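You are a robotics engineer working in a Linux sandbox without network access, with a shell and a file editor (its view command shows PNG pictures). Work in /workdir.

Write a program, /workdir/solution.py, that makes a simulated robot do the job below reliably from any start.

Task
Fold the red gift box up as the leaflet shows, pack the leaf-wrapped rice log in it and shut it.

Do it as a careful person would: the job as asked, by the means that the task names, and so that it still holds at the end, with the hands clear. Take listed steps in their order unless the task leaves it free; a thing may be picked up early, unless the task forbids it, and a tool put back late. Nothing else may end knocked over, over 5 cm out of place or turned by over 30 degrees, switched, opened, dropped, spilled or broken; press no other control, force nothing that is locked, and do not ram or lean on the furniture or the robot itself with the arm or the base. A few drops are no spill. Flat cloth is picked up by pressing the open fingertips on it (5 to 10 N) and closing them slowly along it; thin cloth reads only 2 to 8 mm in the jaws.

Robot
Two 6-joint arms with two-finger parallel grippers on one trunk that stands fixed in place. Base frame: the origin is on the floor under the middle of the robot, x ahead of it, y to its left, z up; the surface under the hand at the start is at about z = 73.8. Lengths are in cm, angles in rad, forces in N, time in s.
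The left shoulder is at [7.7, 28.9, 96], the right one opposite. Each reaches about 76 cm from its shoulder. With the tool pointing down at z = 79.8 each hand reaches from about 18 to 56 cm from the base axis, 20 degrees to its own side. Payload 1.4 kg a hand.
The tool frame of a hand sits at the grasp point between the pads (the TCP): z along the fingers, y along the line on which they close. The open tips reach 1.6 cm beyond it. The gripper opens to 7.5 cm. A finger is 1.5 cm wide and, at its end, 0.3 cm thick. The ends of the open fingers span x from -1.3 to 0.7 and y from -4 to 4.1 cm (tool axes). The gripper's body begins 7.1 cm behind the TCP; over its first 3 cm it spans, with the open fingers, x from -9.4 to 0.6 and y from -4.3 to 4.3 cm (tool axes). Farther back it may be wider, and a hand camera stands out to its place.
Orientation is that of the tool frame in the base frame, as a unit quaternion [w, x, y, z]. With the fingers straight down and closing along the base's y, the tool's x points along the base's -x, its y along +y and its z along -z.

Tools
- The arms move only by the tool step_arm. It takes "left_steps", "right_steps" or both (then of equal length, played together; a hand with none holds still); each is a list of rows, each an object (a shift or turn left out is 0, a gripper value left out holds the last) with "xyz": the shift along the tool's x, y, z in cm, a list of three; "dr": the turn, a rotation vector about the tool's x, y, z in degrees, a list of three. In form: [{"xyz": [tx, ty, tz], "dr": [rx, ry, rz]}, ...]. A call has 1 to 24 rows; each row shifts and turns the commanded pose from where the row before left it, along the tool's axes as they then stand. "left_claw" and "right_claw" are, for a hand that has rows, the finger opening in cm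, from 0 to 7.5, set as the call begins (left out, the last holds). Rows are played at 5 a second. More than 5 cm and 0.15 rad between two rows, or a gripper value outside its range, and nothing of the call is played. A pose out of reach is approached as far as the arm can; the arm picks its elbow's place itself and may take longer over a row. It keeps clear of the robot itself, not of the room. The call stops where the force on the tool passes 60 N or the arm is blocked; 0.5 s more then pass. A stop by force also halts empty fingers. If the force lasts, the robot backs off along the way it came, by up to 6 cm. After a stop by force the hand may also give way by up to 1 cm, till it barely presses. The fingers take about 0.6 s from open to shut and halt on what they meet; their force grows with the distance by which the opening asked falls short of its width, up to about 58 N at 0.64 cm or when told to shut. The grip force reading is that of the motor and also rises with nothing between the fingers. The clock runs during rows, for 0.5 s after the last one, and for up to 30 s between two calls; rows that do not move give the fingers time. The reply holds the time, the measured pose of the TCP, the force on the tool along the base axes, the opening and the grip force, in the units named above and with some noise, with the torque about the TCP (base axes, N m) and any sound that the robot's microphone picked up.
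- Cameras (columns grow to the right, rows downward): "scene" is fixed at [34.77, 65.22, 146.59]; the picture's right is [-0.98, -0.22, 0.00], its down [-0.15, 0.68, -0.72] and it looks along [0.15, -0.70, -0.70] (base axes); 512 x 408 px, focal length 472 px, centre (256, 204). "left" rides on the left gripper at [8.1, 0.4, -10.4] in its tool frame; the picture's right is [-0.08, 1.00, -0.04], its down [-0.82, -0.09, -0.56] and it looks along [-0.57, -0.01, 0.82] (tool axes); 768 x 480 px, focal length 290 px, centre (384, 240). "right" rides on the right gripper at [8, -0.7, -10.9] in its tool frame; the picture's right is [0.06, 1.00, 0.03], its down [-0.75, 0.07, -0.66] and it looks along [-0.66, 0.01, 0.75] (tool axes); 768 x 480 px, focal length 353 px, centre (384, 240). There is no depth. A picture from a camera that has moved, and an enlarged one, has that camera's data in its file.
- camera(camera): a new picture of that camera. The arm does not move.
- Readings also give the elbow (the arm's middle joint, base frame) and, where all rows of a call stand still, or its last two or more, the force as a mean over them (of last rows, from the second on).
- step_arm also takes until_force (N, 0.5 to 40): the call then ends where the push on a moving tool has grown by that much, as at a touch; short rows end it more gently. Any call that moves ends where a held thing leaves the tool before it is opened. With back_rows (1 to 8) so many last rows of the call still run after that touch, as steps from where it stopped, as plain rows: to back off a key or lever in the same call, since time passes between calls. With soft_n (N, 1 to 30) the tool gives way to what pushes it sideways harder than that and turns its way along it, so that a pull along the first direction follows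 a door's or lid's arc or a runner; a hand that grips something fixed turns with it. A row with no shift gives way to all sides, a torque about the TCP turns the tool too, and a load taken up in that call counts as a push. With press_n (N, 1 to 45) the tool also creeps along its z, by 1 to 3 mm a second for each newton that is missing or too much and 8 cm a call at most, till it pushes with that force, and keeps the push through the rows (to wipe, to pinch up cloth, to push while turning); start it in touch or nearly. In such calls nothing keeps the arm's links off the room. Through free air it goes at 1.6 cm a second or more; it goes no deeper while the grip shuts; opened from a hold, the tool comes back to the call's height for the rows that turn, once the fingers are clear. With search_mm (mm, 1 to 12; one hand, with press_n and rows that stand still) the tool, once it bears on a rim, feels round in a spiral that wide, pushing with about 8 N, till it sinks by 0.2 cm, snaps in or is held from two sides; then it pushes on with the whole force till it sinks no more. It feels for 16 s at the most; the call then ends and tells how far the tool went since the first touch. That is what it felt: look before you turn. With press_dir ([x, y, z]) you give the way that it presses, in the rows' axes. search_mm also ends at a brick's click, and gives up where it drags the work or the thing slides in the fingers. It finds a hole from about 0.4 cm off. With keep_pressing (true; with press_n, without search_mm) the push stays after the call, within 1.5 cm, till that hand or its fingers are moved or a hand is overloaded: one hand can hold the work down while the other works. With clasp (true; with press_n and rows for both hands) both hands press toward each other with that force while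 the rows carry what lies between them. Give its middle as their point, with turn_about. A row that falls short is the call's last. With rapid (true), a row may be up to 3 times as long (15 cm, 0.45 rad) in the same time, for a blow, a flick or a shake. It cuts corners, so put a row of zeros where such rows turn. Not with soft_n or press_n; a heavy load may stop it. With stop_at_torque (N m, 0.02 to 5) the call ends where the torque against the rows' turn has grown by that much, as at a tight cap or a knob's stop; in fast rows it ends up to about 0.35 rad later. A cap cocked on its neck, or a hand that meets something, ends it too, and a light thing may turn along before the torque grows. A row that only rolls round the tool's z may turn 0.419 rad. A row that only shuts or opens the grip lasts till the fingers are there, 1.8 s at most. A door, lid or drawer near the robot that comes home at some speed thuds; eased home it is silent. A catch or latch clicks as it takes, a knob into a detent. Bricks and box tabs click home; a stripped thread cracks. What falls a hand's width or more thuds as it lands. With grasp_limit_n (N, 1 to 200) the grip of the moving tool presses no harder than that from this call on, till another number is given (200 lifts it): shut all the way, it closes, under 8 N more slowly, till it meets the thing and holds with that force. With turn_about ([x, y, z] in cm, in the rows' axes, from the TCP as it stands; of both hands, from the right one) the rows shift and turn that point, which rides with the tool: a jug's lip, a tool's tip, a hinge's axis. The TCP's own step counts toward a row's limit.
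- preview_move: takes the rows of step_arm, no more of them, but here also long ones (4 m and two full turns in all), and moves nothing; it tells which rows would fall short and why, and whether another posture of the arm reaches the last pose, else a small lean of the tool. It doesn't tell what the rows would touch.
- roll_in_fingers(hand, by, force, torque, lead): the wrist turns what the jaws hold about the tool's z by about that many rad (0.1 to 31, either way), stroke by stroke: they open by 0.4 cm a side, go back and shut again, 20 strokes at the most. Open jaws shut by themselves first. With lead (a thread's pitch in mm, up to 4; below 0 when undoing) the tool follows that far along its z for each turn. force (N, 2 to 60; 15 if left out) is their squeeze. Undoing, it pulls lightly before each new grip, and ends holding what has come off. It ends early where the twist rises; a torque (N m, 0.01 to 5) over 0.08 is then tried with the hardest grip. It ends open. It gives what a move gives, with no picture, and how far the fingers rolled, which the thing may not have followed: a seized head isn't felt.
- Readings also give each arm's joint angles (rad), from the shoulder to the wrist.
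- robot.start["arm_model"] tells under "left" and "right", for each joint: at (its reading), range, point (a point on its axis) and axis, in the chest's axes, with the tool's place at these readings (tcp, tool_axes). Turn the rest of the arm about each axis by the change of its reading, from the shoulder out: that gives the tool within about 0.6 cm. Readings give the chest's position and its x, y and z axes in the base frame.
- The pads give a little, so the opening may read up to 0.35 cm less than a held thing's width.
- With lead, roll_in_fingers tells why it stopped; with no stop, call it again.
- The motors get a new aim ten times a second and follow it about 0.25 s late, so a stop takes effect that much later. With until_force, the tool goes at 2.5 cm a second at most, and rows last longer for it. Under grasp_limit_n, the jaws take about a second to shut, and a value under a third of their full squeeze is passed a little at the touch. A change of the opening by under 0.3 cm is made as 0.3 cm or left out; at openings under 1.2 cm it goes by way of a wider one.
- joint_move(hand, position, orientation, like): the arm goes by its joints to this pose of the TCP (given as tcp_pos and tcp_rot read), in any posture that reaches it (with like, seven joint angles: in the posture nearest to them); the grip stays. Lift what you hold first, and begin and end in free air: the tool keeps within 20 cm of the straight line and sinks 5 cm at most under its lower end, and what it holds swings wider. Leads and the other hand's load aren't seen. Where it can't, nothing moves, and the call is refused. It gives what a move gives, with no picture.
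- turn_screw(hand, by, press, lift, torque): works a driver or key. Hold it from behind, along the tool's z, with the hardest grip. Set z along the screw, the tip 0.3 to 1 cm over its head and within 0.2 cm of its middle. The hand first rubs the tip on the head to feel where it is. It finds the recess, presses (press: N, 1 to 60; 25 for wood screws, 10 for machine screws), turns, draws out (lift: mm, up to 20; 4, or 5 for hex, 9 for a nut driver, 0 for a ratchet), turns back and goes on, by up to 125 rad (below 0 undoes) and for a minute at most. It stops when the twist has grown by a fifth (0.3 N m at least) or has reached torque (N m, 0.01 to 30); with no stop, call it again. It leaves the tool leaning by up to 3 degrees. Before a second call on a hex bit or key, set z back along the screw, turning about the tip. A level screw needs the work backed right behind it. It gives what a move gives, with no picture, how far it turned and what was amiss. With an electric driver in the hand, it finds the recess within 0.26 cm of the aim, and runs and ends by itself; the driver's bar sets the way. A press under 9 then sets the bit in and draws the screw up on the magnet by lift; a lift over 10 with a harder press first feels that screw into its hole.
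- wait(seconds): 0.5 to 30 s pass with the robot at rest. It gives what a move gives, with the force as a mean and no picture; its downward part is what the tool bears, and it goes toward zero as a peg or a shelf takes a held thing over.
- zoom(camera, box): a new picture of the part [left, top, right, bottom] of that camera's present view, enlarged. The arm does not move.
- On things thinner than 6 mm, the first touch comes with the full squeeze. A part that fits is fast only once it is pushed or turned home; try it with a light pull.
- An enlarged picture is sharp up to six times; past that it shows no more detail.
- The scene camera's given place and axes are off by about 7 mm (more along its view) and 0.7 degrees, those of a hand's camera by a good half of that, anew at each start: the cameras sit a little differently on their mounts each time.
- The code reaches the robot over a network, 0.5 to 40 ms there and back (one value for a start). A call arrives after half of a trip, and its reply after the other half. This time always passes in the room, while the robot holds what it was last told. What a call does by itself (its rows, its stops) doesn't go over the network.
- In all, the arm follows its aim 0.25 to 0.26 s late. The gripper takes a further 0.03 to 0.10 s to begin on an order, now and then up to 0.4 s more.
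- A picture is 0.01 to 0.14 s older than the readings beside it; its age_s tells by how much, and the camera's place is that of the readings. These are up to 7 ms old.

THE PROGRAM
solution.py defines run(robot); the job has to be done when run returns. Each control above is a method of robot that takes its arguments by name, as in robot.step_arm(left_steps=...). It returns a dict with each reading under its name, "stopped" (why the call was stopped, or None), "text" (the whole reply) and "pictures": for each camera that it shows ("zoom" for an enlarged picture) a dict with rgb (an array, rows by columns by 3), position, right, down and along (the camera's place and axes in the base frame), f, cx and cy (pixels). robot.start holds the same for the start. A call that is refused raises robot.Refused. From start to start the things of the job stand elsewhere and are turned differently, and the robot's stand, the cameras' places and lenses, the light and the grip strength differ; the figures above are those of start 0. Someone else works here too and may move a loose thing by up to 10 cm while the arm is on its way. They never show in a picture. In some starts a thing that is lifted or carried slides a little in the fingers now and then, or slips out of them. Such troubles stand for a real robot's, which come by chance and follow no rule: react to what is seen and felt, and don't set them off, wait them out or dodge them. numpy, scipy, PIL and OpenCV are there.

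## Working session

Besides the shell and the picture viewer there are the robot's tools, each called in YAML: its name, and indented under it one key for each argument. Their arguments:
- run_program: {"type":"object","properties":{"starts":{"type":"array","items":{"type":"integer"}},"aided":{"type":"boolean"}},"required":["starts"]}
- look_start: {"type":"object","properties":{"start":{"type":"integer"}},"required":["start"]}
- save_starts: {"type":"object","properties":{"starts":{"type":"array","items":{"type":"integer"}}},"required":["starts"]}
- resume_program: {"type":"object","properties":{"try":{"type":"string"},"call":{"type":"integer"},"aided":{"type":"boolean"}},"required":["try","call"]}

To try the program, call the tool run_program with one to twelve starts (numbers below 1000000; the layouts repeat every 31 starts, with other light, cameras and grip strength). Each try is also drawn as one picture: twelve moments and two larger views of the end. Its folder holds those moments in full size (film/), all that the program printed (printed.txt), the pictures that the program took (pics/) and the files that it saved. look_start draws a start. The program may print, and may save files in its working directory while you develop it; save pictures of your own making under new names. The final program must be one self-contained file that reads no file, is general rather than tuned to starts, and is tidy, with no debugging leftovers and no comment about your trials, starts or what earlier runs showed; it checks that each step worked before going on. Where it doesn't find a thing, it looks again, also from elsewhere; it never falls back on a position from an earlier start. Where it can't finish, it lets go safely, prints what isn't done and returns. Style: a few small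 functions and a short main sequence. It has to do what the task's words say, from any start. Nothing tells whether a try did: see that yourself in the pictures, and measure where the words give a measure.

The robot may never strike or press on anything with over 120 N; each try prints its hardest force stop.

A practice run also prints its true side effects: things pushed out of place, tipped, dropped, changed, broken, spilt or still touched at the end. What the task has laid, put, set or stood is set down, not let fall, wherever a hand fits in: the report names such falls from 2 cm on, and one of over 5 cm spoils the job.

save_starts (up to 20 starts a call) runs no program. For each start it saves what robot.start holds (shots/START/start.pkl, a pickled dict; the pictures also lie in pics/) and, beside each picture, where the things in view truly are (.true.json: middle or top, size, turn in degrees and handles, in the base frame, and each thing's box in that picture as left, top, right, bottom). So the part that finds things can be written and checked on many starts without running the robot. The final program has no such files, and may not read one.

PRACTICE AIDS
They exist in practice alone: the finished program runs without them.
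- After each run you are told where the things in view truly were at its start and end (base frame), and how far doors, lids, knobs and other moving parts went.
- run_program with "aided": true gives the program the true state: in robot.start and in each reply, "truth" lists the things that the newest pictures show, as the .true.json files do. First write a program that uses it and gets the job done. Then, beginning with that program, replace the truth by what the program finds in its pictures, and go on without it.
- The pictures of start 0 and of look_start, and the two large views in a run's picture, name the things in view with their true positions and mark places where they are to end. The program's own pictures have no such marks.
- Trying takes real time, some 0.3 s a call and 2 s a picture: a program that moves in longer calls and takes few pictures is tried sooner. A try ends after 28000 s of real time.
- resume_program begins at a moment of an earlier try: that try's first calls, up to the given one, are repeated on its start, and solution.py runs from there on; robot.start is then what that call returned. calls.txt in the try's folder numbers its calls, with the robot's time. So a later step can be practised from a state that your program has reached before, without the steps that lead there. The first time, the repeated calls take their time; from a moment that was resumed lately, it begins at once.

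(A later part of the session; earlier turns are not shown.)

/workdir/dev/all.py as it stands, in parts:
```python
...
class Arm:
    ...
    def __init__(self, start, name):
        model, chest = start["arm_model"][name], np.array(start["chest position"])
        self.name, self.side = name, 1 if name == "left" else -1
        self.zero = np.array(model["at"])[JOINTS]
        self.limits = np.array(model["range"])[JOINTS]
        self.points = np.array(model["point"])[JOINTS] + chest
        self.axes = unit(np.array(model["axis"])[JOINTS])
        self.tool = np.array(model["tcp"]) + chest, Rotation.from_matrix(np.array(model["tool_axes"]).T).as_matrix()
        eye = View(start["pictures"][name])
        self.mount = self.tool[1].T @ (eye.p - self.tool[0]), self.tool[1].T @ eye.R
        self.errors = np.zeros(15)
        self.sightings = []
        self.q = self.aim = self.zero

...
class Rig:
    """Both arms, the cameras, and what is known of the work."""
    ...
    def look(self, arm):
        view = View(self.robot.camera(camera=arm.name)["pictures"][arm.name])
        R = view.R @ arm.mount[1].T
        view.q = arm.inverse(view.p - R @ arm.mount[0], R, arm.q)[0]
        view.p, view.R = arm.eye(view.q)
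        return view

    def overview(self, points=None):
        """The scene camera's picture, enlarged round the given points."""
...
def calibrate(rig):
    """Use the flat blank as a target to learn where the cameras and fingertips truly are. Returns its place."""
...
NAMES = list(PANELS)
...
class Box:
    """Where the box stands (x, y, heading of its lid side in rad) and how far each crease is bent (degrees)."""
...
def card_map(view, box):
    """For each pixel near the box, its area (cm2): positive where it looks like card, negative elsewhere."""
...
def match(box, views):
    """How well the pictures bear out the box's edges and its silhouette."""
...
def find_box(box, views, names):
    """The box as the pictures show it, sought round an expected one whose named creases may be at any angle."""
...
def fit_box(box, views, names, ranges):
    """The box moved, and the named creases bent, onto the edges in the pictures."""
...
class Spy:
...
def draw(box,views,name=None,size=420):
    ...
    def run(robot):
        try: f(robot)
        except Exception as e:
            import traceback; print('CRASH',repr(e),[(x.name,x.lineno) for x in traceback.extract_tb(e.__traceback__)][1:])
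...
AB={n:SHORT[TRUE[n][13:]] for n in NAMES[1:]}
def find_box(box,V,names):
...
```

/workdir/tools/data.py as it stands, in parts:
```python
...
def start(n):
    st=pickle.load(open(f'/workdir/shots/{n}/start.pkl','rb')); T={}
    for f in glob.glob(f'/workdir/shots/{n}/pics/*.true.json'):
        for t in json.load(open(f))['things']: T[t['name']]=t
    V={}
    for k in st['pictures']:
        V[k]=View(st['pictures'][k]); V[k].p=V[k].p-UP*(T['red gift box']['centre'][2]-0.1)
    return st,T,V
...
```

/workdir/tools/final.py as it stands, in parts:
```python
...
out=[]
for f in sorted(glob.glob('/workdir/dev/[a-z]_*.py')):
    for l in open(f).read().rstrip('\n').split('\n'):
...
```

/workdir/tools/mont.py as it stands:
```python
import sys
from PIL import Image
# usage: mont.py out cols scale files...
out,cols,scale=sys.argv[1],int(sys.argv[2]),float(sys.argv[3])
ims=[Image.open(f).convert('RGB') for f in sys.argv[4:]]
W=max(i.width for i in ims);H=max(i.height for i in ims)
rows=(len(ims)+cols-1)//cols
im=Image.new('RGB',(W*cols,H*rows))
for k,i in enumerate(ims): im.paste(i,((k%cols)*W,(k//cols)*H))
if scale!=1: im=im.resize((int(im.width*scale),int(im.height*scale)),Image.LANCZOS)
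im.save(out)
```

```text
truly, parts that move: red gift box right back ear turns from 90 (shut) to 0 (open) degrees: -0 at the start, -13.5 to 166.4 on the way, 89.8 at the end; red gift box right lid wing turns from 90 (shut) to 0 (open) degrees: 0 at the start, -0.6 to 161.8 on the way, 93.8 at the end; red gift box right wall top turns from 90 (shut) to 0 (open) degrees: -0 at the start, -3.7 to 101.2 on the way, 94.1 at the end; red gift box right inner wall turns from 90 (shut) to 0 (open) degrees: -0 at the start, -0.3 to 106.4 on the way, 85.1 at the end; red gift box right outer wall turns from 90 (shut) to 0 (open) degrees: -0.1 at the start, -1.4 to 90.5 on the way, 89.5 at the end; red gift box lid turns from 90 (shut) to 0 (open) degrees: -0 at the start, -49.8 to 91.4 on the way, 91.4 at the end; red gift box back wall turns from 90 (shut) to 0 (open) degrees: -0.1 at the start, -0.1 to 147.1 on the way, 91.1 at the end; red gift box front wall turns from 90 (shut) to 0 (open) degrees: -0 at the start, -0 to 147.2 on the way, 89.4 at the end
Trouble in raise_back: the back wall does not follow the lid
The box is folded, packed and shut.

start 632: the program ran to its end; ended at 1209 s after 651 calls; force stops 0; side effects: none; picture: runs/111_start632/film.png
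truly, at the start (base frame, cm): red gift box middle [45.3, 14.3, 74.3], turned -17.0 degrees; leaf-wrapped rice log middle [67.2, -3.7, 76.4], turned 162.0 degrees; red gift box inside top [45.5, 14.7, 74.4], turned -17.0 degrees; red gift box left wall top middle [31.0, 18.8, 74.3], turned to -0.0 degrees (shut 90.0, open 0.0); red gift box left outer wall middle [33.9, 17.8, 74.3], turned to -0.0 degrees (shut 90.0, open 0.0); red gift box left inner wall middle [28.1, 19.7, 74.3], turned to -0.0 degrees (shut 90.0, open 0.0); red gift box left back ear middle [37.1, 25.0, 74.3], turned to -0.0 degrees (shut 90.0, open 0.0); red gift box left front ear middle [32.5, 10.1, 74.3], turned to -0.0 degrees (shut 90.0, open 0.0); red gift box left lid wing middle [40.2, 32.5, 74.3], turned to 0.0 degrees (shut 90.0, open 0.0); red gift box front wall middle [43.0, 6.7, 74.3], turned to -0.0 degrees (shut 90.0, open 0.0); red gift box back wall middle [47.7, 21.9, 74.3], turned to -0.1 degrees (shut 90.0, open 0.0); red gift box lid middle [50.0, 29.4, 74.3], turned to 0.0 degrees (shut 90.0, open 0.0); red gift box right front ear middle [53.6, 3.6, 74.3], turned to -0.0 degrees (shut 90.0, open 0.0); filter chamber middle [45.3, -32.1, 77.0], turned -112.0 degrees; red gift box tuck flap middle [52.3, 36.5, 74.3], turned to 0.0 degrees (shut 90.0, open 0.0); red gift box right back ear middle [58.2, 18.4, 74.3], turned to -0.0 degrees (shut 90.0, open 0.0)
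truly, at the end (base frame, cm): red gift box middle [39.9, 2.6, 74.3], turned -89.0 degrees; red gift box left wall top middle [39.8, 11.5, 80.0], turned to 92.9 degrees (shut 90.0, open 0.0); glass with sweet milk middle [31.7, -39.8, 78.5], turned -69.0 degrees; red gift box left outer wall middle [39.8, 11.7, 77.2], turned to 89.5 degrees (shut 90.0, open 0.0); red gift box left lid wing middle [39.8, 10.6, 77.7], turned to 96.3 degrees (shut 90.0, open 0.0); red gift box left inner wall middle [39.8, 11.2, 77.2], turned to 86.3 degrees (shut 90.0, open 0.0); red gift box right wall top middle [40.1, -6.3, 80.0], turned to 93.1 degrees (shut 90.0, open 0.0); filter chamber middle [45.3, -32.1, 77.0], turned -112.0 degrees; red gift box right outer wall middle [40.1, -6.5, 77.2], turned to 89.5 degrees (shut 90.0, open 0.0); red gift box right lid wing middle [40.0, -5.5, 77.7], turned to 94.4 degrees (shut 90.0, open 0.0); red gift box right inner wall middle [40.1, -6.0, 77.2], turned to 86.2 degrees (shut 90.0, open 0.0); red gift box lid middle [39.9, 2.6, 79.8], turned to 91.1 degrees (shut 90.0, open 0.0); red gift box front wall middle [34.8, 2.5, 77.1], turned to 89.1 degrees (shut 90.0, open 0.0); red gift box tuck flap middle [35.0, 2.5, 77.0], turned to 88.4 degrees (shut 90.0, open 0.0); red gift box back wall middle [45.0, 2.7, 77.2], turned to 91.3 degrees (shut 90.0, open 0.0); filter plate middle [58.2, -43.4, 75.3], turned -44.0 degrees
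truly, parts that move: red gift box left wall top turns from 90 (shut) to 0 (open) degrees: -0 at the start, -1.6 to 102.5 on the way, 92.9 at the end; red gift box left outer wall turns from 90 (shut) to 0 (open) degrees: -0 at the start, -0.1 to 90.6 on the way, 89.5 at the end; red gift box left inner wall turns from 90 (shut) to 0 (open) degrees: -0 at the start, -0.1 to 107.5 on the way, 86.3 at the end; red gift box left back ear turns from 90 (shut) to 0 (open) degrees: -0 at the start, -10.1 to 168.3 on the way, 89.5 at the end; red gift box left front ear turns from 90 (shut) to 0 (open) degrees: -0 at the start, -22 to 172 on the way, 89.5 at the end; red gift box left lid wing turns from 90 (shut) to 0 (open) degrees: 0 at the start, 0 to 168.1 on the way, 96.3 at the end; red gift box front wall turns from 90 (shut) to 0 (open) degrees: -0 at the start, -0 to 147.2 on the way, 89.1 at the end; red gift box back wall turns from 90 (shut) to 0 (open) degrees: -0.1 at the start, -0.1 to 145.5 on the way, 91.3 at the end
The box is folded, packed and shut.

start 636: the program ran to its end; ended at 1237 s after 653 calls; force stops 0; side effects: none; picture: runs/111_start636/film.png
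truly, at the start (base frame, cm): red gift box middle [38.5, 12.0, 73.2], turned 7.0 degrees; leaf-wrapped rice log middle [51.7, -5.2, 75.3], turned 40.0 degrees; red gift box inside top [38.5, 12.4, 73.3], turned 7.0 degrees; red gift box back wall middle [37.6, 20.0, 73.2], turned to -0.1 degrees (shut 90.0, open 0.0); red gift box lid middle [36.7, 27.7, 73.2], turned to 0.0 degrees (shut 90.0, open 0.0); red gift box left lid wing middle [26.4, 26.6, 73.2], turned to 0.0 degrees (shut 90.0, open 0.0); red gift box left back ear middle [26.6, 18.5, 73.2], turned to -0.0 degrees (shut 90.0, open 0.0); red gift box tuck flap middle [35.8, 35.2, 73.2], turned to 0.0 degrees (shut 90.0, open 0.0); red gift box left front ear middle [28.4, 3.0, 73.2], turned to -0.0 degrees (shut 90.0, open 0.0); red gift box left outer wall middle [26.6, 10.7, 73.2], turned to -0.0 degrees (shut 90.0, open 0.0); red gift box left wall top middle [23.6, 10.3, 73.2], turned to -0.0 degrees (shut 90.0, open 0.0); red gift box right lid wing middle [47.0, 29.0, 73.2], turned to -0.0 degrees (shut 90.0, open 0.0); red gift box front wall middle [39.4, 4.2, 73.2], turned to -0.0 degrees (shut 90.0, open 0.0); red gift box right back ear middle [48.6, 21.1, 73.2], turned to -0.0 degrees (shut 90.0, open 0.0); red gift box left inner wall middle [20.6, 10.0, 73.2], turned to -0.0 degrees (shut 90.0, open 0.0); red gift box right outer wall middle [50.4, 13.4, 73.2], turned to -0.0 degrees (shut 90.0, open 0.0)
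truly, at the end (base frame, cm): red gift box left wall top middle [40.9, 11.2, 78.9], turned to 93.3 degrees (shut 90.0, open 0.0); filter chamber middle [42.0, -33.1, 75.7], turned -87.0 degrees; red gift box left outer wall middle [40.9, 11.4, 76.1], turned to 89.5 degrees (shut 90.0, open 0.0); red gift box left lid wing middle [40.9, 10.4, 76.6], turned to 94.0 degrees (shut 90.0, open 0.0); red gift box left inner wall middle [40.9, 10.9, 76.1], turned to 86.0 degrees (shut 90.0, open 0.0); red gift box right wall top middle [40.7, -6.6, 78.9], turned to 94.7 degrees (shut 90.0, open 0.0); red gift box right outer wall middle [40.7, -6.8, 76.1], turned to 89.6 degrees (shut 90.0, open 0.0); red gift box right lid wing middle [40.7, -5.8, 76.6], turned to 94.4 degrees (shut 90.0, open 0.0); red gift box right inner wall middle [40.7, -6.3, 76.1], turned to 84.5 degrees (shut 90.0, open 0.0); red gift box lid middle [40.8, 2.3, 78.7], turned to 91.5 degrees (shut 90.0, open 0.0); red gift box front wall middle [35.7, 2.4, 76.0], turned to 89.4 degrees (shut 90.0, open 0.0); glass with sweet milk middle [40.1, -46.5, 77.0], turned -137.0 degrees; red gift box tuck flap middle [35.9, 2.3, 75.9], turned to 88.1 degrees (shut 90.0, open 0.0); filter plate middle [50.2, -37.2, 74.1], turned -73.0 degrees; red gift box back wall middle [45.9, 2.2, 76.1], turned to 90.9 degrees (shut 90.0, open 0.0)
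truly, parts that move: red gift box back wall turns from 90 (shut) to 0 (open) degrees: -0.1 at the start, -0.1 to 145.9 on the way, 90.9 at the end; red gift box lid turns from 90 (shut) to 0 (open) degrees: 0 at the start, -50.7 to 91.5 on the way, 91.5 at the end; red gift box left lid wing turns from 90 (shut) to 0 (open) degrees: 0 at the start, 0 to 161 on the way, 94 at the end; red gift box left back ear turns from 90 (shut) to 0 (open) degrees: -0 at the start, -11 to 160.6 on the way, 89.5 at the end; red gift box tuck flap turns from 90 (shut) to 0 (open) degrees: 0 at the start, -0.1 to 117.7 on the way, 88.1 at the end; red gift box left front ear turns from 90 (shut) to 0 (open) degrees: -0 at the start, -20.8 to 172 on the way, 89.5 at the end; red gift box left outer wall turns from 90 (shut) to 0 (open) degrees: -0 at the start, -0.1 to 90.5 on the way, 89.5 at the end; red gift box left wall top turns from 90 (shut) to 0 (open) degrees: -0 at the start, -0 to 100.4 on the way, 93.3 at the end
Trouble in shut: the lid does not stay shut
The box is folded, packed and shut.

start 637: the program ran to its end; ended at 1313 s after 710 calls; force stops 0; side effects: none; picture: runs/111_start637/film.png
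truly, at the start (base frame, cm): red gift box middle [36.3, 6.3, 73.7], turned -95.0 degrees; leaf-wrapped rice log middle [46.0, -20.4, 75.8], turned 148.0 degrees; red gift box inside top [36.7, 6.3, 73.8], turned -95.0 degrees; red gift box left front ear middle [29.6, 18.1, 73.7], turned to -0.0 degrees (shut 90.0, open 0.0); filter chamber middle [34.2, -47.5, 76.0], turned -64.0 degrees; red gift box front wall middle [28.4, 7.1, 73.7], turned to -0.0 degrees (shut 90.0, open 0.0); red gift box left outer wall middle [37.4, 18.2, 73.7], turned to -0.0 degrees (shut 90.0, open 0.0); red gift box left wall top middle [37.7, 21.3, 73.7], turned to -0.0 degrees (shut 90.0, open 0.0); red gift box left inner wall middle [38.0, 24.3, 73.7], turned to -0.0 degrees (shut 90.0, open 0.0); glass with sweet milk middle [36.7, -56.3, 77.4], turned -68.0 degrees; red gift box left back ear middle [45.1, 16.6, 73.7], turned to -0.0 degrees (shut 90.0, open 0.0); red gift box back wall middle [44.2, 5.6, 73.7], turned to -0.0 degrees (shut 90.0, open 0.0); red gift box right front ear middle [27.5, -4.0, 73.7], turned to -0.0 degrees (shut 90.0, open 0.0); red gift box right outer wall middle [35.2, -5.6, 73.7], turned to -0.0 degrees (shut 90.0, open 0.0); red gift box left lid wing middle [53.1, 15.2, 73.7], turned to -0.0 degrees (shut 90.0, open 0.0); red gift box right back ear middle [43.0, -5.4, 73.7], turned to -0.0 degrees (shut 90.0, open 0.0)
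truly, at the end (base frame, cm): red gift box left wall top middle [44.0, 10.8, 79.3], turned to 93.0 degrees (shut 90.0, open 0.0); red gift box left outer wall middle [44.0, 11.1, 76.5], turned to 89.5 degrees (shut 90.0, open 0.0); red gift box left lid wing middle [44.0, 10.0, 77.0], turned to 95.5 degrees (shut 90.0, open 0.0); red gift box left inner wall middle [44.0, 10.5, 76.6], turned to 86.3 degrees (shut 90.0, open 0.0); red gift box right wall top middle [44.2, -6.9, 79.3], turned to 94.1 degrees (shut 90.0, open 0.0); filter chamber middle [34.2, -47.5, 76.0], turned -64.0 degrees; red gift box right outer wall middle [44.2, -7.1, 76.5], turned to 89.5 degrees (shut 90.0, open 0.0); red gift box right lid wing middle [44.1, -6.1, 77.0], turned to 96.2 degrees (shut 90.0, open 0.0); red gift box right inner wall middle [44.2, -6.6, 76.5], turned to 85.2 degrees (shut 90.0, open 0.0); red gift box lid middle [44.1, 2.0, 79.1], turned to 91.1 degrees (shut 90.0, open 0.0); red gift box front wall middle [39.0, 1.9, 76.5], turned to 89.1 degrees (shut 90.0, open 0.0); red gift box tuck flap middle [39.2, 1.9, 76.4], turned to 88.5 degrees (shut 90.0, open 0.0); red gift box back wall middle [49.1, 2.0, 76.5], turned to 91.3 degrees (shut 90.0, open 0.0); glass with sweet milk middle [36.7, -56.3, 77.4], turned -68.0 degrees; filter plate middle [52.6, -49.0, 74.5], turned -102.0 degrees
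truly, parts that move: red gift box left front ear turns from 90 (shut) to 0 (open) degrees: -0 at the start, -22.6 to 172 on the way, 89.6 at the end; red gift box front wall turns from 90 (shut) to 0 (open) degrees: -0 at the start, -0 to 147.9 on the way, 89.1 at the end; red gift box left outer wall turns from 90 (shut) to 0 (open) degrees: -0 at the start, -0.5 to 90.6 on the way, 89.5 at the end; red gift box left wall top turns from 90 (shut) to 0 (open) degrees: -0 at the start, -3.4 to 102.7 on the way, 93 at the end; red gift box left inner wall turns from 90 (shut) to 0 (open) degrees: -0 at the start, -0 to 107.4 on the way, 86.3 at the end; red gift box left back ear turns from 90 (shut) to 0 (open) degrees: -0 at the start, -9.1 to 170.4 on the way, 89.5 at the end; red gift box back wall turns from 90 (shut) to 0 (open) degrees: -0 at the start, -0.2 to 145 on the way, 91.3 at the end; red gift box right front ear turns from 90 (shut) to 0 (open) degrees: -0 at the start, -22.6 to 172 on the way, 90 at the end
The box is folded, packed and shut.

start 639: the program ran to its end; ended at 1245 s after 668 calls; force stops 0; side effects: none; picture: runs/111_start639/film.png
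truly, at the start (base frame, cm): red gift box middle [46.8, 1.7, 74.7], turned -44.0 degrees; leaf-wrapped rice log middle [58.4, -22.4, 76.8], turned -39.0 degrees; red gift box inside top [47.1, 2.0, 74.8], turned -44.0 degrees; red gift box left inner wall middle [33.8, 14.2, 74.7], turned to -0.0 degrees (shut 90.0, open 0.0); red gift box left wall top middle [36.0, 12.1, 74.7], turned to -0.0 degrees (shut 90.0, open 0.0); red gift box left outer wall middle [38.2, 10.0, 74.7], turned to -0.0 degrees (shut 90.0, open 0.0); red gift box left front ear middle [33.5, 3.8, 74.7], turned to -0.0 degrees (shut 90.0, open 0.0); red gift box left back ear middle [44.3, 14.9, 74.7], turned to -0.0 degrees (shut 90.0, open 0.0); red gift box front wall middle [41.3, -4.0, 74.7], turned to -0.0 degrees (shut 90.0, open 0.0); filter chamber middle [41.5, -50.7, 77.1], turned -132.0 degrees; glass with sweet milk middle [38.9, -61.0, 78.5], turned -89.0 degrees; red gift box back wall middle [52.4, 7.4, 74.7], turned to -0.0 degrees (shut 90.0, open 0.0); red gift box left lid wing middle [50.4, 20.3, 74.7], turned to -0.0 degrees (shut 90.0, open 0.0); red gift box lid middle [57.8, 13.0, 74.7], turned to -0.0 degrees (shut 90.0, open 0.0); red gift box right front ear middle [49.4, -11.6, 74.7], turned to -0.0 degrees (shut 90.0, open 0.0); red gift box right outer wall middle [55.4, -6.6, 74.7], turned to -0.0 degrees (shut 90.0, open 0.0)
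truly, at the end (base frame, cm): red gift box left wall top middle [40.9, 12.9, 80.3], turned to 93.5 degrees (shut 90.0, open 0.0); red gift box left outer wall middle [40.9, 13.1, 77.5], turned to 89.5 degrees (shut 90.0, open 0.0); red gift box left lid wing middle [40.9, 12.1, 78.0], turned to 94.1 degrees (shut 90.0, open 0.0); red gift box left inner wall middle [41.0, 12.6, 77.5], turned to 85.7 degrees (shut 90.0, open 0.0); red gift box right wall top middle [41.5, -4.9, 80.3], turned to 93.9 degrees (shut 90.0, open 0.0); red gift box lid middle [41.2, 4.0, 80.1], turned to 91.1 degrees (shut 90.0, open 0.0); red gift box front wall middle [36.1, 3.8, 77.5], turned to 89.1 degrees (shut 90.0, open 0.0); red gift box tuck flap middle [36.3, 3.8, 77.4], turned to 88.5 degrees (shut 90.0, open 0.0); red gift box right outer wall middle [41.5, -5.1, 77.5], turned to 89.5 degrees (shut 90.0, open 0.0); red gift box right lid wing middle [41.4, -4.1, 78.0], turned to 95.3 degrees (shut 90.0, open 0.0); red gift box right inner wall middle [41.5, -4.6, 77.5], turned to 85.3 degrees (shut 90.0, open 0.0); red gift box back wall middle [46.3, 4.2, 77.5], turned to 91.3 degrees (shut 90.0, open 0.0); filter chamber middle [41.5, -50.7, 77.1], turned -132.0 degrees
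truly, parts that move: red gift box left inner wall turns from 90 (shut) to 0 (open) degrees: -0 at the start, -0 to 107.5 on the way, 85.7 at the end; red gift box left wall top turns from 90 (shut) to 0 (open) degrees: -0 at the start, -4.7 to 101.6 on the way, 93.5 at the end; red gift box left outer wall turns from 90 (shut) to 0 (open) degrees: -0 at the start, -1.3 to 90.6 on the way, 89.5 at the end; red gift box left front ear turns from 90 (shut) to 0 (open) degrees: -0 at the start, -27.7 to 172 on the way, 89.5 at the end; red gift box left back ear turns from 90 (shut) to 0 (open) degrees: -0 at the start, -12.1 to 171.4 on the way, 89.5 at the end; red gift box front wall turns from 90 (shut) to 0 (open) degrees: -0 at the start, -0 to 150 on the way, 89.1 at the end; red gift box back wall turns from 90 (shut) to 0 (open) degrees: -0 at the start, -1 to 146.5 on the way, 91.3 at the end; red gift box left lid wing turns from 90 (shut) to 0 (open) degrees: -0 at the start, -0 to 161.8 on the way, 94.1 at the end
The box is folded, packed and shut.

start 640: the program ran to its end; ended at 1253 s after 660 calls; force stops 0; side effects: none; picture: runs/111_start640/film.png
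truly, at the start (base frame, cm): red gift box middle [42.4, 15.8, 74.8], turned -119.0 degrees; leaf-wrapped rice log middle [57.2, -12.5, 76.9], turned -154.0 degrees; red gift box inside top [42.7, 15.6, 74.9], turned -119.0 degrees; glass with sweet milk middle [29.7, -47.6, 78.8], turned -42.0 degrees; filter chamber middle [35.6, -34.4, 77.3], turned -39.0 degrees; red gift box right front ear middle [30.2, 10.0, 74.8], turned to -0.0 degrees (shut 90.0, open 0.0); red gift box front wall middle [35.5, 19.7, 74.8], turned to -0.0 degrees (shut 90.0, open 0.0); red gift box right outer wall middle [36.5, 5.4, 74.8], turned to -0.0 degrees (shut 90.0, open 0.0); filter plate middle [46.8, -46.9, 75.7], turned -144.0 degrees; red gift box right wall top middle [35.0, 2.7, 74.8], turned to -0.0 degrees (shut 90.0, open 0.0); red gift box right inner wall middle [33.5, 0.1, 74.8], turned to -0.0 degrees (shut 90.0, open 0.0); red gift box left front ear middle [41.0, 29.2, 74.8], turned to -0.0 degrees (shut 90.0, open 0.0); red gift box right back ear middle [43.7, 2.3, 74.8], turned to -0.0 degrees (shut 90.0, open 0.0); red gift box back wall middle [49.3, 11.9, 74.8], turned to -0.0 degrees (shut 90.0, open 0.0); red gift box left outer wall middle [48.2, 26.2, 74.8], turned to -0.0 degrees (shut 90.0, open 0.0); red gift box left wall top middle [49.7, 28.9, 74.8], turned to -0.0 degrees (shut 90.0, open 0.0)
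truly, at the end (base frame, cm): filter chamber middle [35.6, -34.4, 77.3], turned -39.0 degrees; red gift box left wall top middle [41.8, 12.0, 80.4], turned to 94.5 degrees (shut 90.0, open 0.0); red gift box left outer wall middle [41.8, 12.2, 77.6], turned to 89.6 degrees (shut 90.0, open 0.0); red gift box left lid wing middle [41.7, 11.3, 78.1], turned to 94.0 degrees (shut 90.0, open 0.0); red gift box left inner wall middle [41.8, 11.7, 77.6], turned to 84.7 degrees (shut 90.0, open 0.0); red gift box right wall top middle [40.5, -5.7, 80.4], turned to 94.8 degrees (shut 90.0, open 0.0); glass with sweet milk middle [29.7, -47.6, 78.8], turned -42.0 degrees; red gift box lid middle [41.1, 3.2, 80.2], turned to 91.2 degrees (shut 90.0, open 0.0); red gift box front wall middle [36.0, 3.6, 77.6], turned to 89.2 degrees (shut 90.0, open 0.0); red gift box tuck flap middle [36.2, 3.5, 77.5], turned to 88.4 degrees (shut 90.0, open 0.0); red gift box right outer wall middle [40.5, -5.9, 77.6], turned to 89.6 degrees (shut 90.0, open 0.0); red gift box right inner wall middle [40.5, -5.4, 77.6], turned to 84.5 degrees (shut 90.0, open 0.0); red gift box back wall middle [46.2, 2.8, 77.6], turned to 91.2 degrees (shut 90.0, open 0.0); filter plate middle [46.8, -46.9, 75.7], turned -144.0 degrees
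truly, parts that move: red gift box right front ear turns from 90 (shut) to 0 (open) degrees: -0 at the start, -23 to 172 on the way, 89.9 at the end; red gift box front wall turns from 90 (shut) to 0 (open) degrees: -0 at the start, -0 to 147.5 on the way, 89.2 at the end; red gift box right outer wall turns from 90 (shut) to 0 (open) degrees: -0 at the start, -0.8 to 90.5 on the way, 89.6 at the end; red gift box right wall top turns from 90 (shut) to 0 (open) degrees: -0 at the start, -3.2 to 103.2 on the way, 94.8 at the end; red gift box right inner wall turns from 90 (shut) to 0 (open) degrees: -0 at the start, -0 to 106.2 on the way, 84.5 at the end; red gift box left front ear turns from 90 (shut) to 0 (open) degrees: -0 at the start, -23 to 172 on the way, 89.5 at the end; red gift box right back ear turns from 90 (shut) to 0 (open) degrees: -0 at the start, -6.3 to 162.6 on the way, 89.6 at the end; red gift box back wall turns from 90 (shut) to 0 (open) degrees: -0 at the start, -0 to 143.8 on the way, 91.2 at the end
Trouble in fold_ears: the left hand cannot reach [55.4 16.9  4.7]
The box is folded, packed and shut.

start 647: the program ran to its end; ended at 1229 s after 698 calls; force stops 0; side effects: none; picture: runs/111_start647/film.png
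truly, at the start (base frame, cm): red gift box middle [55.3, 8.5, 73.6], turned 121.0 degrees; leaf-wrapped rice log middle [67.9, -16.1, 75.6], turned 73.0 degrees; red gift box inside top [55.0, 8.3, 73.7], turned 121.0 degrees; glass with sweet milk middle [47.7, -47.3, 77.3], turned -102.0 degrees; filter chamber middle [57.2, -42.3, 75.9], turned -85.0 degrees; coffee serving tray middle [62.3, -62.0, 74.5], turned -37.0 degrees; filter plate middle [66.3, -44.6, 74.4], turned -61.0 degrees; red gift box right inner wall middle [45.9, 23.9, 73.6], turned to -0.0 degrees (shut 90.0, open 0.0); red gift box right wall top middle [47.5, 21.3, 73.6], turned to -0.0 degrees (shut 90.0, open 0.0); red gift box right outer wall middle [49.1, 18.7, 73.6], turned to 0.0 degrees (shut 90.0, open 0.0); filter press middle [54.5, -85.0, 75.0], turned -100.0 degrees
truly, at the end (base frame, cm): red gift box left wall top middle [43.2, 11.6, 79.2], turned to 94.0 degrees (shut 90.0, open 0.0); red gift box left outer wall middle [43.2, 11.8, 76.4], turned to 89.5 degrees (shut 90.0, open 0.0); red gift box left lid wing middle [43.2, 10.8, 76.9], turned to 94.5 degrees (shut 90.0, open 0.0); red gift box left inner wall middle [43.2, 11.3, 76.4], turned to 85.3 degrees (shut 90.0, open 0.0); red gift box right wall top middle [44.5, -6.2, 79.2], turned to 93.5 degrees (shut 90.0, open 0.0); red gift box right outer wall middle [44.5, -6.4, 76.4], turned to 89.5 degrees (shut 90.0, open 0.0); red gift box right inner wall middle [44.4, -5.9, 76.4], turned to 85.8 degrees (shut 90.0, open 0.0); red gift box front wall middle [38.7, 2.3, 76.4], turned to 89.1 degrees (shut 90.0, open 0.0); red gift box lid middle [43.8, 2.7, 79.0], turned to 91.1 degrees (shut 90.0, open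 0.0); red gift box tuck flap middle [38.9, 2.3, 76.3], turned to 88.4 degrees (shut 90.0, open 0.0); glass with sweet milk middle [47.7, -47.3, 77.3], turned -102.0 degrees; red gift box back wall middle [48.9, 3.1, 76.4], turned to 91.3 degrees (shut 90.0, open 0.0); filter chamber middle [57.2, -42.3, 75.9], turned -85.0 degrees
truly, parts that move: red gift box right inner wall turns from 90 (shut) to 0 (open) degrees: -0 at the start, -0 to 105.4 on the way, 85.8 at the end; red gift box right wall top turns from 90 (shut) to 0 (open) degrees: -0 at the start, -0 to 103.2 on the way, 93.5 at the end; red gift box right outer wall turns from 90 (shut) to 0 (open) degrees: 0 at the start, -0.1 to 90.5 on the way, 89.5 at the end; red gift box right lid wing turns from 90 (shut) to 0 (open) degrees: -0 at the start, -0 to 162.3 on the way, 94.4 at the end; red gift box right back ear turns from 90 (shut) to 0 (open) degrees: -0 at the start, -12.7 to 170.9 on the way, 89.4 at the end; red gift box tuck flap turns from 90 (shut) to 0 (open) degrees: 0 at the start, 0 to 120.4 on the way, 88.4 at the end; red gift box left lid wing turns from 90 (shut) to 0 (open) degrees: -0 at the start, -0.7 to 163.6 on the way, 94.5 at the end; red gift box right front ear turns from 90 (shut) to 0 (open) degrees: 0 at the start, -26.4 to 172 on the way, 89.5 at the end
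The box is folded, packed and shut.

start 649: the program ran to its end; ended at 1095 s after 611 calls; force stops 0; side effects: none; picture: runs/111_start649/film.png
truly, at the start (base frame, cm): red gift box middle [42.2, -1.0, 73.3], turned 4.0 degrees; leaf-wrapped rice log middle [72.3, -10.6, 75.4], turned -101.0 degrees; red gift box inside top [42.2, -0.6, 73.4], turned 4.0 degrees; red gift box left front ear middle [31.7, -9.4, 73.3], turned to -0.0 degrees (shut 90.0, open 0.0); red gift box front wall middle [42.7, -8.9, 73.3], turned to -0.0 degrees (shut 90.0, open 0.0); red gift box left lid wing middle [30.9, 14.2, 73.3], turned to -0.0 degrees (shut 90.0, open 0.0); red gift box left back ear middle [30.7, 6.1, 73.3], turned to -0.0 degrees (shut 90.0, open 0.0); red gift box left outer wall middle [30.3, -1.7, 73.3], turned to 0.0 degrees (shut 90.0, open 0.0); red gift box lid middle [41.2, 14.8, 73.3], turned to -0.0 degrees (shut 90.0, open 0.0); red gift box back wall middle [41.7, 7.0, 73.3], turned to 0.0 degrees (shut 90.0, open 0.0); red gift box left wall top middle [27.2, -1.9, 73.3], turned to -0.0 degrees (shut 90.0, open 0.0); red gift box left inner wall middle [24.2, -2.1, 73.3], turned to -0.0 degrees (shut 90.0, open 0.0); red gift box tuck flap middle [40.8, 22.3, 73.3], turned to 0.0 degrees (shut 90.0, open 0.0); red gift box right front ear middle [53.7, -8.1, 73.3], turned to -0.0 degrees (shut 90.0, open 0.0); red gift box right lid wing middle [51.6, 15.5, 73.3], turned to -0.0 degrees (shut 90.0, open 0.0); red gift box right outer wall middle [54.1, -0.2, 73.3], turned to 0.0 degrees (shut 90.0, open 0.0)
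truly, at the end (base frame, cm): red gift box left wall top middle [41.1, 10.8, 79.0], turned to 94.0 degrees (shut 90.0, open 0.0); red gift box left outer wall middle [41.1, 11.0, 76.2], turned to 89.5 degrees (shut 90.0, open 0.0); red gift box left lid wing middle [41.0, 10.0, 76.7], turned to 95.7 degrees (shut 90.0, open 0.0); red gift box left inner wall middle [41.1, 10.5, 76.2], turned to 85.3 degrees (shut 90.0, open 0.0); red gift box right wall top middle [40.9, -6.9, 79.0], turned to 94.9 degrees (shut 90.0, open 0.0); red gift box right outer wall middle [40.9, -7.2, 76.2], turned to 89.6 degrees (shut 90.0, open 0.0); red gift box right lid wing middle [40.9, -6.1, 76.7], turned to 95.0 degrees (shut 90.0, open 0.0); red gift box right inner wall middle [40.9, -6.7, 76.2], turned to 84.3 degrees (shut 90.0, open 0.0); red gift box lid middle [41.0, 1.9, 78.8], turned to 91.1 degrees (shut 90.0, open 0.0); red gift box front wall middle [35.9, 2.0, 76.1], turned to 89.2 degrees (shut 90.0, open 0.0); glass with sweet milk middle [30.7, -52.2, 77.3], turned -72.0 degrees; red gift box back wall middle [46.0, 1.9, 76.2], turned to 91.3 degrees (shut 90.0, open 0.0); filter chamber middle [46.4, -46.2, 75.8], turned -132.0 degrees
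truly, parts that move: red gift box left front ear turns from 90 (shut) to 0 (open) degrees: -0 at the start, -21.5 to 172 on the way, 89.6 at the end; red gift box front wall turns from 90 (shut) to 0 (open) degrees: -0 at the start, -0 to 147 on the way, 89.2 at the end; red gift box left lid wing turns from 90 (shut) to 0 (open) degrees: -0 at the start, -0.1 to 164.6 on the way, 95.7 at the end; red gift box left back ear turns from 90 (shut) to 0 (open) degrees: -0 at the start, -12.9 to 170.4 on the way, 89.5 at the end; red gift box left outer wall turns from 90 (shut) to 0 (open) degrees: 0 at the start, -0.8 to 90.8 on the way, 89.5 at the end; red gift box lid turns from 90 (shut) to 0 (open) degrees: -0 at the start, -50.7 to 91.1 on the way, 91.1 at the end; red gift box back wall turns from 90 (shut) to 0 (open) degrees: 0 at the start, -0.3 to 146.8 on the way, 91.3 at the end; red gift box left wall top turns from 90 (shut) to 0 (open) degrees: -0 at the start, -3.8 to 95.7 on the way, 94 at the end
The box is folded, packed and shut.
```

```bash
cd /workdir; ls runs/111_start628/pics | grep png | sort -n | tail -22 | tr '\n' ' '; cat tools/pic.py; sed -n 40,88p dev/dbg.py | cut -c1-260; cd runs/111_start628/pics; python3 /workdir/tools/mont.py /tmp/m.png 3 0.6 $(ls | grep png | sort -n | tail -3)
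```

```text
550_scene.png 551_scene.png 552_scene.png 554_right.png 557_right.png 558_scene.png 569_left.png 570_right.png 571_zoom.png 572_scene.png 587_left.png 588_right.png 589_zoom.png 615_left.png 616_right.png 617_zoom.png 618_left.png 619_right.png 620_zoom.png 621_left.png 622_right.png 623_zoom.png import json,numpy as np,cv2
from PIL import Image
def load(path):
    path=path.replace('.png','').replace('.json','')
    d=json.load(open(path+'.json'))
    for k in ('position','right','down','along'): d[k]=np.array(d[k])
    d['rgb']=np.array(Image.open(path+'.png').convert('RGB'))
    return d
def proj(c,P):
    d=np.asarray(P)-c['position']; z=d@c['along']
    return np.stack([c['cx']+c['f']*(d@c['right'])/z-0.5,c['cy']+c['f']*(d@c['down'])/z-0.5],-1)
    if robot is not None:
        rig.robot=Spy(robot,n); T.update(rig.robot.T); rig.robot.T=T
    return rig,kw
def peek(rig,p,r=8):
    return rig.overview(np.array(p)+np.array(list(itertools.product((-r,r),(-r,r),(0,r*0.7)))))
def draw(box,views,name=None,size=420):
    tiles=[]
    for v in views:
        seen,px,n=box.outline(v); allp=v.project(box.edges())
        lo=np.clip(allp.min(0)-10,0,None).astype(int); hi=np.minimum(allp.max(0)+10,v.rgb.shape[1::-1]).astype(int)
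        s=size/max(hi-lo); im=cv2.resize(v.rgb[lo[1]:hi[1],lo[0]:hi[0]],None,fx=s,fy=s,interpolation=cv2.INTER_CUBIC)
        c=contrast(v,px,n,1.5)[1].max(1)
        for p,k in zip(px,c): cv2.circle(im,tuple(int(a) for a in((p-lo+0.5)*s)),1,(0,255,0) if k>0.07 else (0,0,255),-1)
        tiles.append(np.pad(im,((0,max(0,size+1-im.shape[0])),(0,0),(0,0))))
    im=np.hstack(tiles)
    if name: cv2.imwrite(name+'.png',im[...,::-1])
    return im
def pl(box): return '%s %.1f '%(box.place[:2],box.heading)+' '.join('%s=%.0f'%(AB[k],a) for k,a in box.angles.items() if abs(a)>3)
def guarded(f):
    def run(robot):
        try: f(robot)
        except Exception as e:
            import traceback; print('CRASH',repr(e),[(x.name,x.lineno) for x in traceback.extract_tb(e.__traceback__)][1:])
    return run
def shot(rig,box,tag,arm=None,c=(5,0),r=16):
    peek(rig,box.at(*c),r); say(rig,tag,arm)
TRUE={n:'red gift box '+(n.replace('wing','lid wing').replace('top','wall top')+(' wall' if n.split()[-1] in('front','back','outer','inner') else ' flap' if n=='tuck' else '')) for n in NAMES[1:]}
def true_box(rig):
    s=rig.robot; b=s.T['red gift box']
    return Box(vec(*b['centre'][:2],np.radians(b['yaw']+90)),{n:(s.T[TRUE[n]]['now'] if n!='base' and TRUE[n] in s.T else 0.0) for n in NAMES})
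_find_box=find_box; RIG=[]
AB={n:SHORT[TRUE[n][13:]] for n in NAMES[1:]}
def find_box(box,V,names):
    if not RIG: return _find_box(box,V,names)
    rig=RIG[0]; s=rig.robot; raw=[(v.rgb,v.f,v.centre,v.p,v.R) for v in V]
    new=_find_box(box,V,names)
    if not s.T: print('#%d seen'%s.n,pl(new)); return new
    fresh=set().union(*s.lately[-3:]); true=true_box(rig)
    if not hasattr(rig,'off'): rig.off=Box(new.place-true.place).place; print('off',rig.off)
    true=true.changed(rig.off); e=Box(new.place-true.place).place
    if apart(new.place,true.place)<1.5: rig.off=rig.off+0.5*e
    pickle.dump((raw,box.place,box.angles,true.place,true.angles,[n for n in NAMES[1:] if TRUE[n] in fresh],list(names)),open('sv%d.pkl'%s.n,'wb'))
    bad=' '.join('%s%s:%.0f>%.0f'%(AB[n],'' if TRUE[n] in fresh else '?',true.slope(n),new.slope(n)) for n in NAMES[1:] if 'top' not in n and abs(new.slope(n)-true.slope(n))>(3 if n in names else 7) and not('ear' in n and true.angles[n.split()[0]+' outer']>80)
    say(rig,'survey %s %.0f %s {%s}'%(new.place[:2].round(1),new.heading,'OFF%s'%e if apart(new.place,true.place)>0.7 else '',bad))
    return new
def where(e):
    import traceback; print('   at',[(x.name,x.lineno) for x in traceback.extract_tb(e.__traceback__)][1:])
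def own(rig,arm,tag,cam=None):
    rig.look(cam or arm); say(rig,tag,arm)
```

View /tmp/m.png

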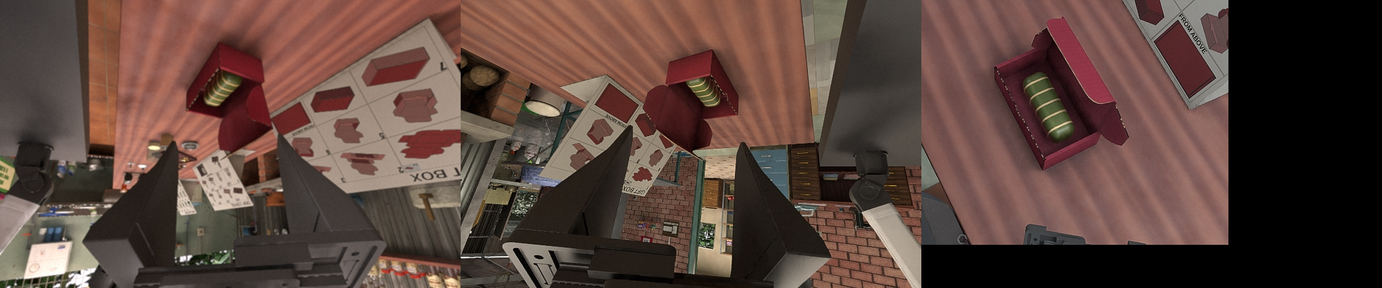

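save_starts:
  starts: [627,628,629,632,636,637,639,640,647,649,310,311,312,313,314,315,316,320,321,331]

```text
shots/627: start.pkl, pics/000_scene.true.json, pics/000_right.true.json, pics/000_left.true.json
shots/628: start.pkl, pics/000_scene.true.json, pics/000_right.true.json, pics/000_left.true.json
shots/629: start.pkl, pics/000_scene.true.json, pics/000_right.true.json, pics/000_left.true.json
shots/632: start.pkl, pics/000_scene.true.json, pics/000_right.true.json, pics/000_left.true.json
shots/636: start.pkl, pics/000_scene.true.json, pics/000_right.true.json, pics/000_left.true.json
shots/637: start.pkl, pics/000_scene.true.json, pics/000_right.true.json, pics/000_left.true.json
shots/639: start.pkl, pics/000_scene.true.json, pics/000_right.true.json, pics/000_left.true.json
shots/640: start.pkl, pics/000_scene.true.json, pics/000_right.true.json, pics/000_left.true.json
shots/647: start.pkl, pics/000_scene.true.json, pics/000_right.true.json, pics/000_left.true.json
shots/649: start.pkl, pics/000_scene.true.json, pics/000_right.true.json, pics/000_left.true.json
shots/310: start.pkl, pics/000_scene.true.json, pics/000_right.true.json, pics/000_left.true.json
shots/311: start.pkl, pics/000_scene.true.json, pics/000_right.true.json, pics/000_left.true.json
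shots/312: start.pkl, pics/000_scene.true.json, pics/000_right.true.json, pics/000_left.true.json
shots/313: start.pkl, pics/000_scene.true.json, pics/000_right.true.json, pics/000_left.true.json
shots/314: start.pkl, pics/000_scene.true.json, pics/000_right.true.json, pics/000_left.true.json
shots/315: start.pkl, pics/000_scene.true.json, pics/000_right.true.json, pics/000_left.true.json
shots/316: start.pkl, pics/000_scene.true.json, pics/000_right.true.json, pics/000_left.true.json
shots/320: start.pkl, pics/000_scene.true.json, pics/000_right.true.json, pics/000_left.true.json
shots/321: start.pkl, pics/000_scene.true.json, pics/000_right.true.json, pics/000_left.true.json
shots/331: start.pkl, pics/000_scene.true.json, pics/000_right.true.json, pics/000_left.true.json
```

```bash
cd /workdir && cat > tools/replay.py <<'E'
"""offline: rig=load('111_start628') recalibrates from the run's pictures; triples(rig) = survey pictures"""
import sys,glob,pickle,os,re; sys.path[:0]=['/workdir/dev','/workdir/tools']
import all as A, pic, numpy as np, builtins
from all import *
print=A.print=builtins.print
class Play:
    def __init__(s,run):
        s.start=pickle.load(open('/workdir/shots/%s/start.pkl'%run.split('start')[1],'rb'))
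        s.files=sorted(glob.glob('/workdir/runs/%s/pics/*.png'%run),key=num); s.i=0
    def camera(s,camera,box=None):
        k='zoom' if box else camera; f=s.files[s.i]; s.i+=1; assert k in f,(k,f)
        return {'pictures':{k:pic.load(f)}}
    zoom=camera
def num(f): return int(os.path.basename(f).split('_')[0])
def load(run):
    r=Play(run); rig=Rig(r); r.code=''.join(os.path.basename(f).split('_')[1][0] for f in r.files)
    c='/tmp/cal_%s.pkl'%run
    if not os.path.exists(c):
        rig.play=lambda *a,**k:True
        for m in re.finditer(r'sz(l{4,})sz(r{4,})sz',r.code):
            r.i=m.start(); A.viewpoints=lambda rig,arm,*a:[arm.aim]*len(m[1 if arm.side>0 else 2]); place=calibrate(rig)
        pickle.dump((place,r.i,[a.errors for a in rig.arms],rig.scene.p,rig.scene.R),open(c,'wb'))
    place,r.first,(rig.left.errors,rig.right.errors),rig.scene.p,rig.scene.R=pickle.load(open(c,'rb')); rig.box=Box(place)
    return rig
def triples(rig): return [m.start() for m in re.finditer('lrz',rig.robot.code) if m.start()>=rig.robot.first]
def views(rig,i):
    rig.robot.i=i; return [rig.look(rig.left),rig.look(rig.right),rig.overview(np.zeros((1,3)))]
def built(place,**k):
    a={n:90. for n in NAMES}; a.update({'base':0,'left wing':0,'right wing':0}); a.update({n.replace('_',' '):v for n,v in k.items()}); return Box(place,a)
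def short(b): return '%s %.0f '%(b.place[:2].round(1),b.heading)+' '.join('%s=%.0f'%(AB[n],b.angles[n]) for n in ('front','back','lid','tuck','left wing','right wing'))
E
cat > /tmp/t.py <<'E'
import sys; sys.path.insert(0,'/workdir/tools')
from replay import *
rig=load('111_start628'); T=triples(rig); ims=[]
box=built((41.5,3,0),lid=-23,tuck=12)
for i,b in zip(T[-5:],({}, {'lid':-5,'tuck':60},{'left wing':95},None,None)):
    b=box.angles if b is None else b
    V=views(rig,i); box=find_box(Box(box.place,{**box.angles,**b}),V,b); print(num(rig.robot.files[i]),short(box),round(match(box,V)))
    if i==T[-3]:
        ims.append(draw(box,V,size=330))
        for t in range(40,125,6): print(t,[round(match(Box(box.place,{**box.angles,'tuck':t}),[v])) for v in V],end=' ')
        V=views(rig,i); 
        for v in V: v.card=card_map(v,box)
        g=fit_box(Box(box.place,{**box.angles,'tuck':63.7,'lid':-10.4,'back':90.8}),V,NAMES[1:5],(4,2.5)); print('\ntrue',short(g),match(g,V)); ims.append(draw(g,V,size=330))
W=max(i.shape[1] for i in ims); cv2.imwrite('/tmp/m.png',np.vstack([np.pad(i,((0,0),(0,W-i.shape[1]),(0,0))) for i in ims])[...,::-1])
E
python3 /tmp/t.py
```

```text
569 [41.8  2.8] 1 F=87 B=89 lid=-24 tuck=22 wL=0 wR=1 1421
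587 [41.9  2.8] 1 F=88 B=89 lid=-9 tuck=68 wL=2 wR=3 1213
615 [41.1  2.5] 1 F=88 B=90 lid=-10 tuck=118 wL=98 wR=2 1167
40 [318, 399, 343] 46 [326, 409, 345] 52 [333, 414, 348] 58 [339, 416, 370] 64 [364, 423, 370] 70 [365, 437, 356] 76 [364, 436, 353] 82 [360, 432, 358] 88 [358, 434, 357] 94 [360, 433, 355] 100 [363, 429, 358] 106 [365, 432, 359] 112 [372, 433, 357] 118 [374, 435, 359] 124 [371, 436, 361] 
true [41.1  2.5] 1 F=88 B=90 lid=-10 tuck=65 wL=98 wR=2 1158.6086101055146
618 [41.   2.4] 2 F=88 B=90 lid=-10 tuck=116 wL=97 wR=4 1164
621 [41.   2.4] 1 F=88 B=90 lid=-10 tuck=69 wL=97 wR=3 1170
```

View /tmp/m.png

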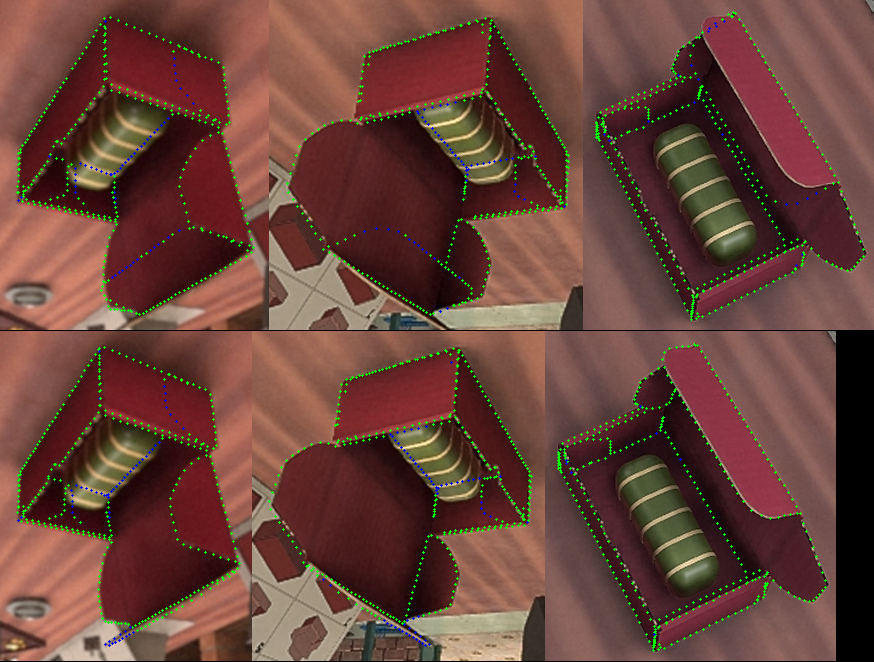

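```bash
cd /workdir; ls tools; nproc; cat > /tmp/t2.py <<'E'
import sys; sys.path.insert(0,'/workdir/tools')
from replay import *
rig=load('111_start636'); T=triples(rig)
box=built((41.5,3,0),lid=-23,tuck=12)
print([num(rig.robot.files[i]) for i in T[-10:]], rig.robot.code[-40:])
import subprocess
subprocess.run(['python3','tools/mont.py','/tmp/m.png','5','0.45']+[rig.robot.files[i+2] for i in T[-5:]])
E
python3 /tmp/t2.py; tail -48 runs/111_start636/calls.txt | awk '{printf "%s:%s:%s ",$1,$2,substr($4,1,1)}'
```

```text
data.py
ed.py
ends.py
ev.py
fake.py
final.py
l.sh
layouts.pkl
lid.sh
locks.py
log.sh
mont.py
part.sh
pc.py
pic.py
pries.py
replay.py
shovesim.py
show.sh
sum.sh
sweep.py
turns.py
2
[556, 578, 596, 621, 645, 651, 674, 677, 682, 706] lrzlrzsssrrslrzslrzlrzlrzlrzlrzlrzlrzlrz
606:1160.1:s 607:1161.1:s 608:1162.0:s 609:1163.2:s 610:1164.6:s 611:1165.6:s 612:1170.9:s 613:1175.1:s 614:1177.2:s 615:1179.2:s 616:1182.0:s 617:1182.7:j 618:1185.7:s 619:1186.4:j 620:1186.4:c 621:1186.5:c 622:1186.5:z 623:1188.3:c 624:1188.3:c 625:1188.4:z 626:1197.2:s 627:1199.7:s 628:1199.8:c 629:1199.8:c 630:1199.8:z 631:1204.2:s 632:1205.6:s 633:1206.7:s 634:1207.7:s 635:1208.6:s 636:1209.6:s 637:1210.5:s 638:1211.7:s 639:1212.6:s 640:1214.0:s 641:1214.9:s 642:1215.7:s 643:1221.0:s 644:1225.1:s 645:1227.3:s 646:1229.2:s 647:1232.0:s 648:1232.8:j 649:1235.7:s 650:1236.5:j 651:1236.5:c 652:1236.5:c 653:1236.6:z 
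```

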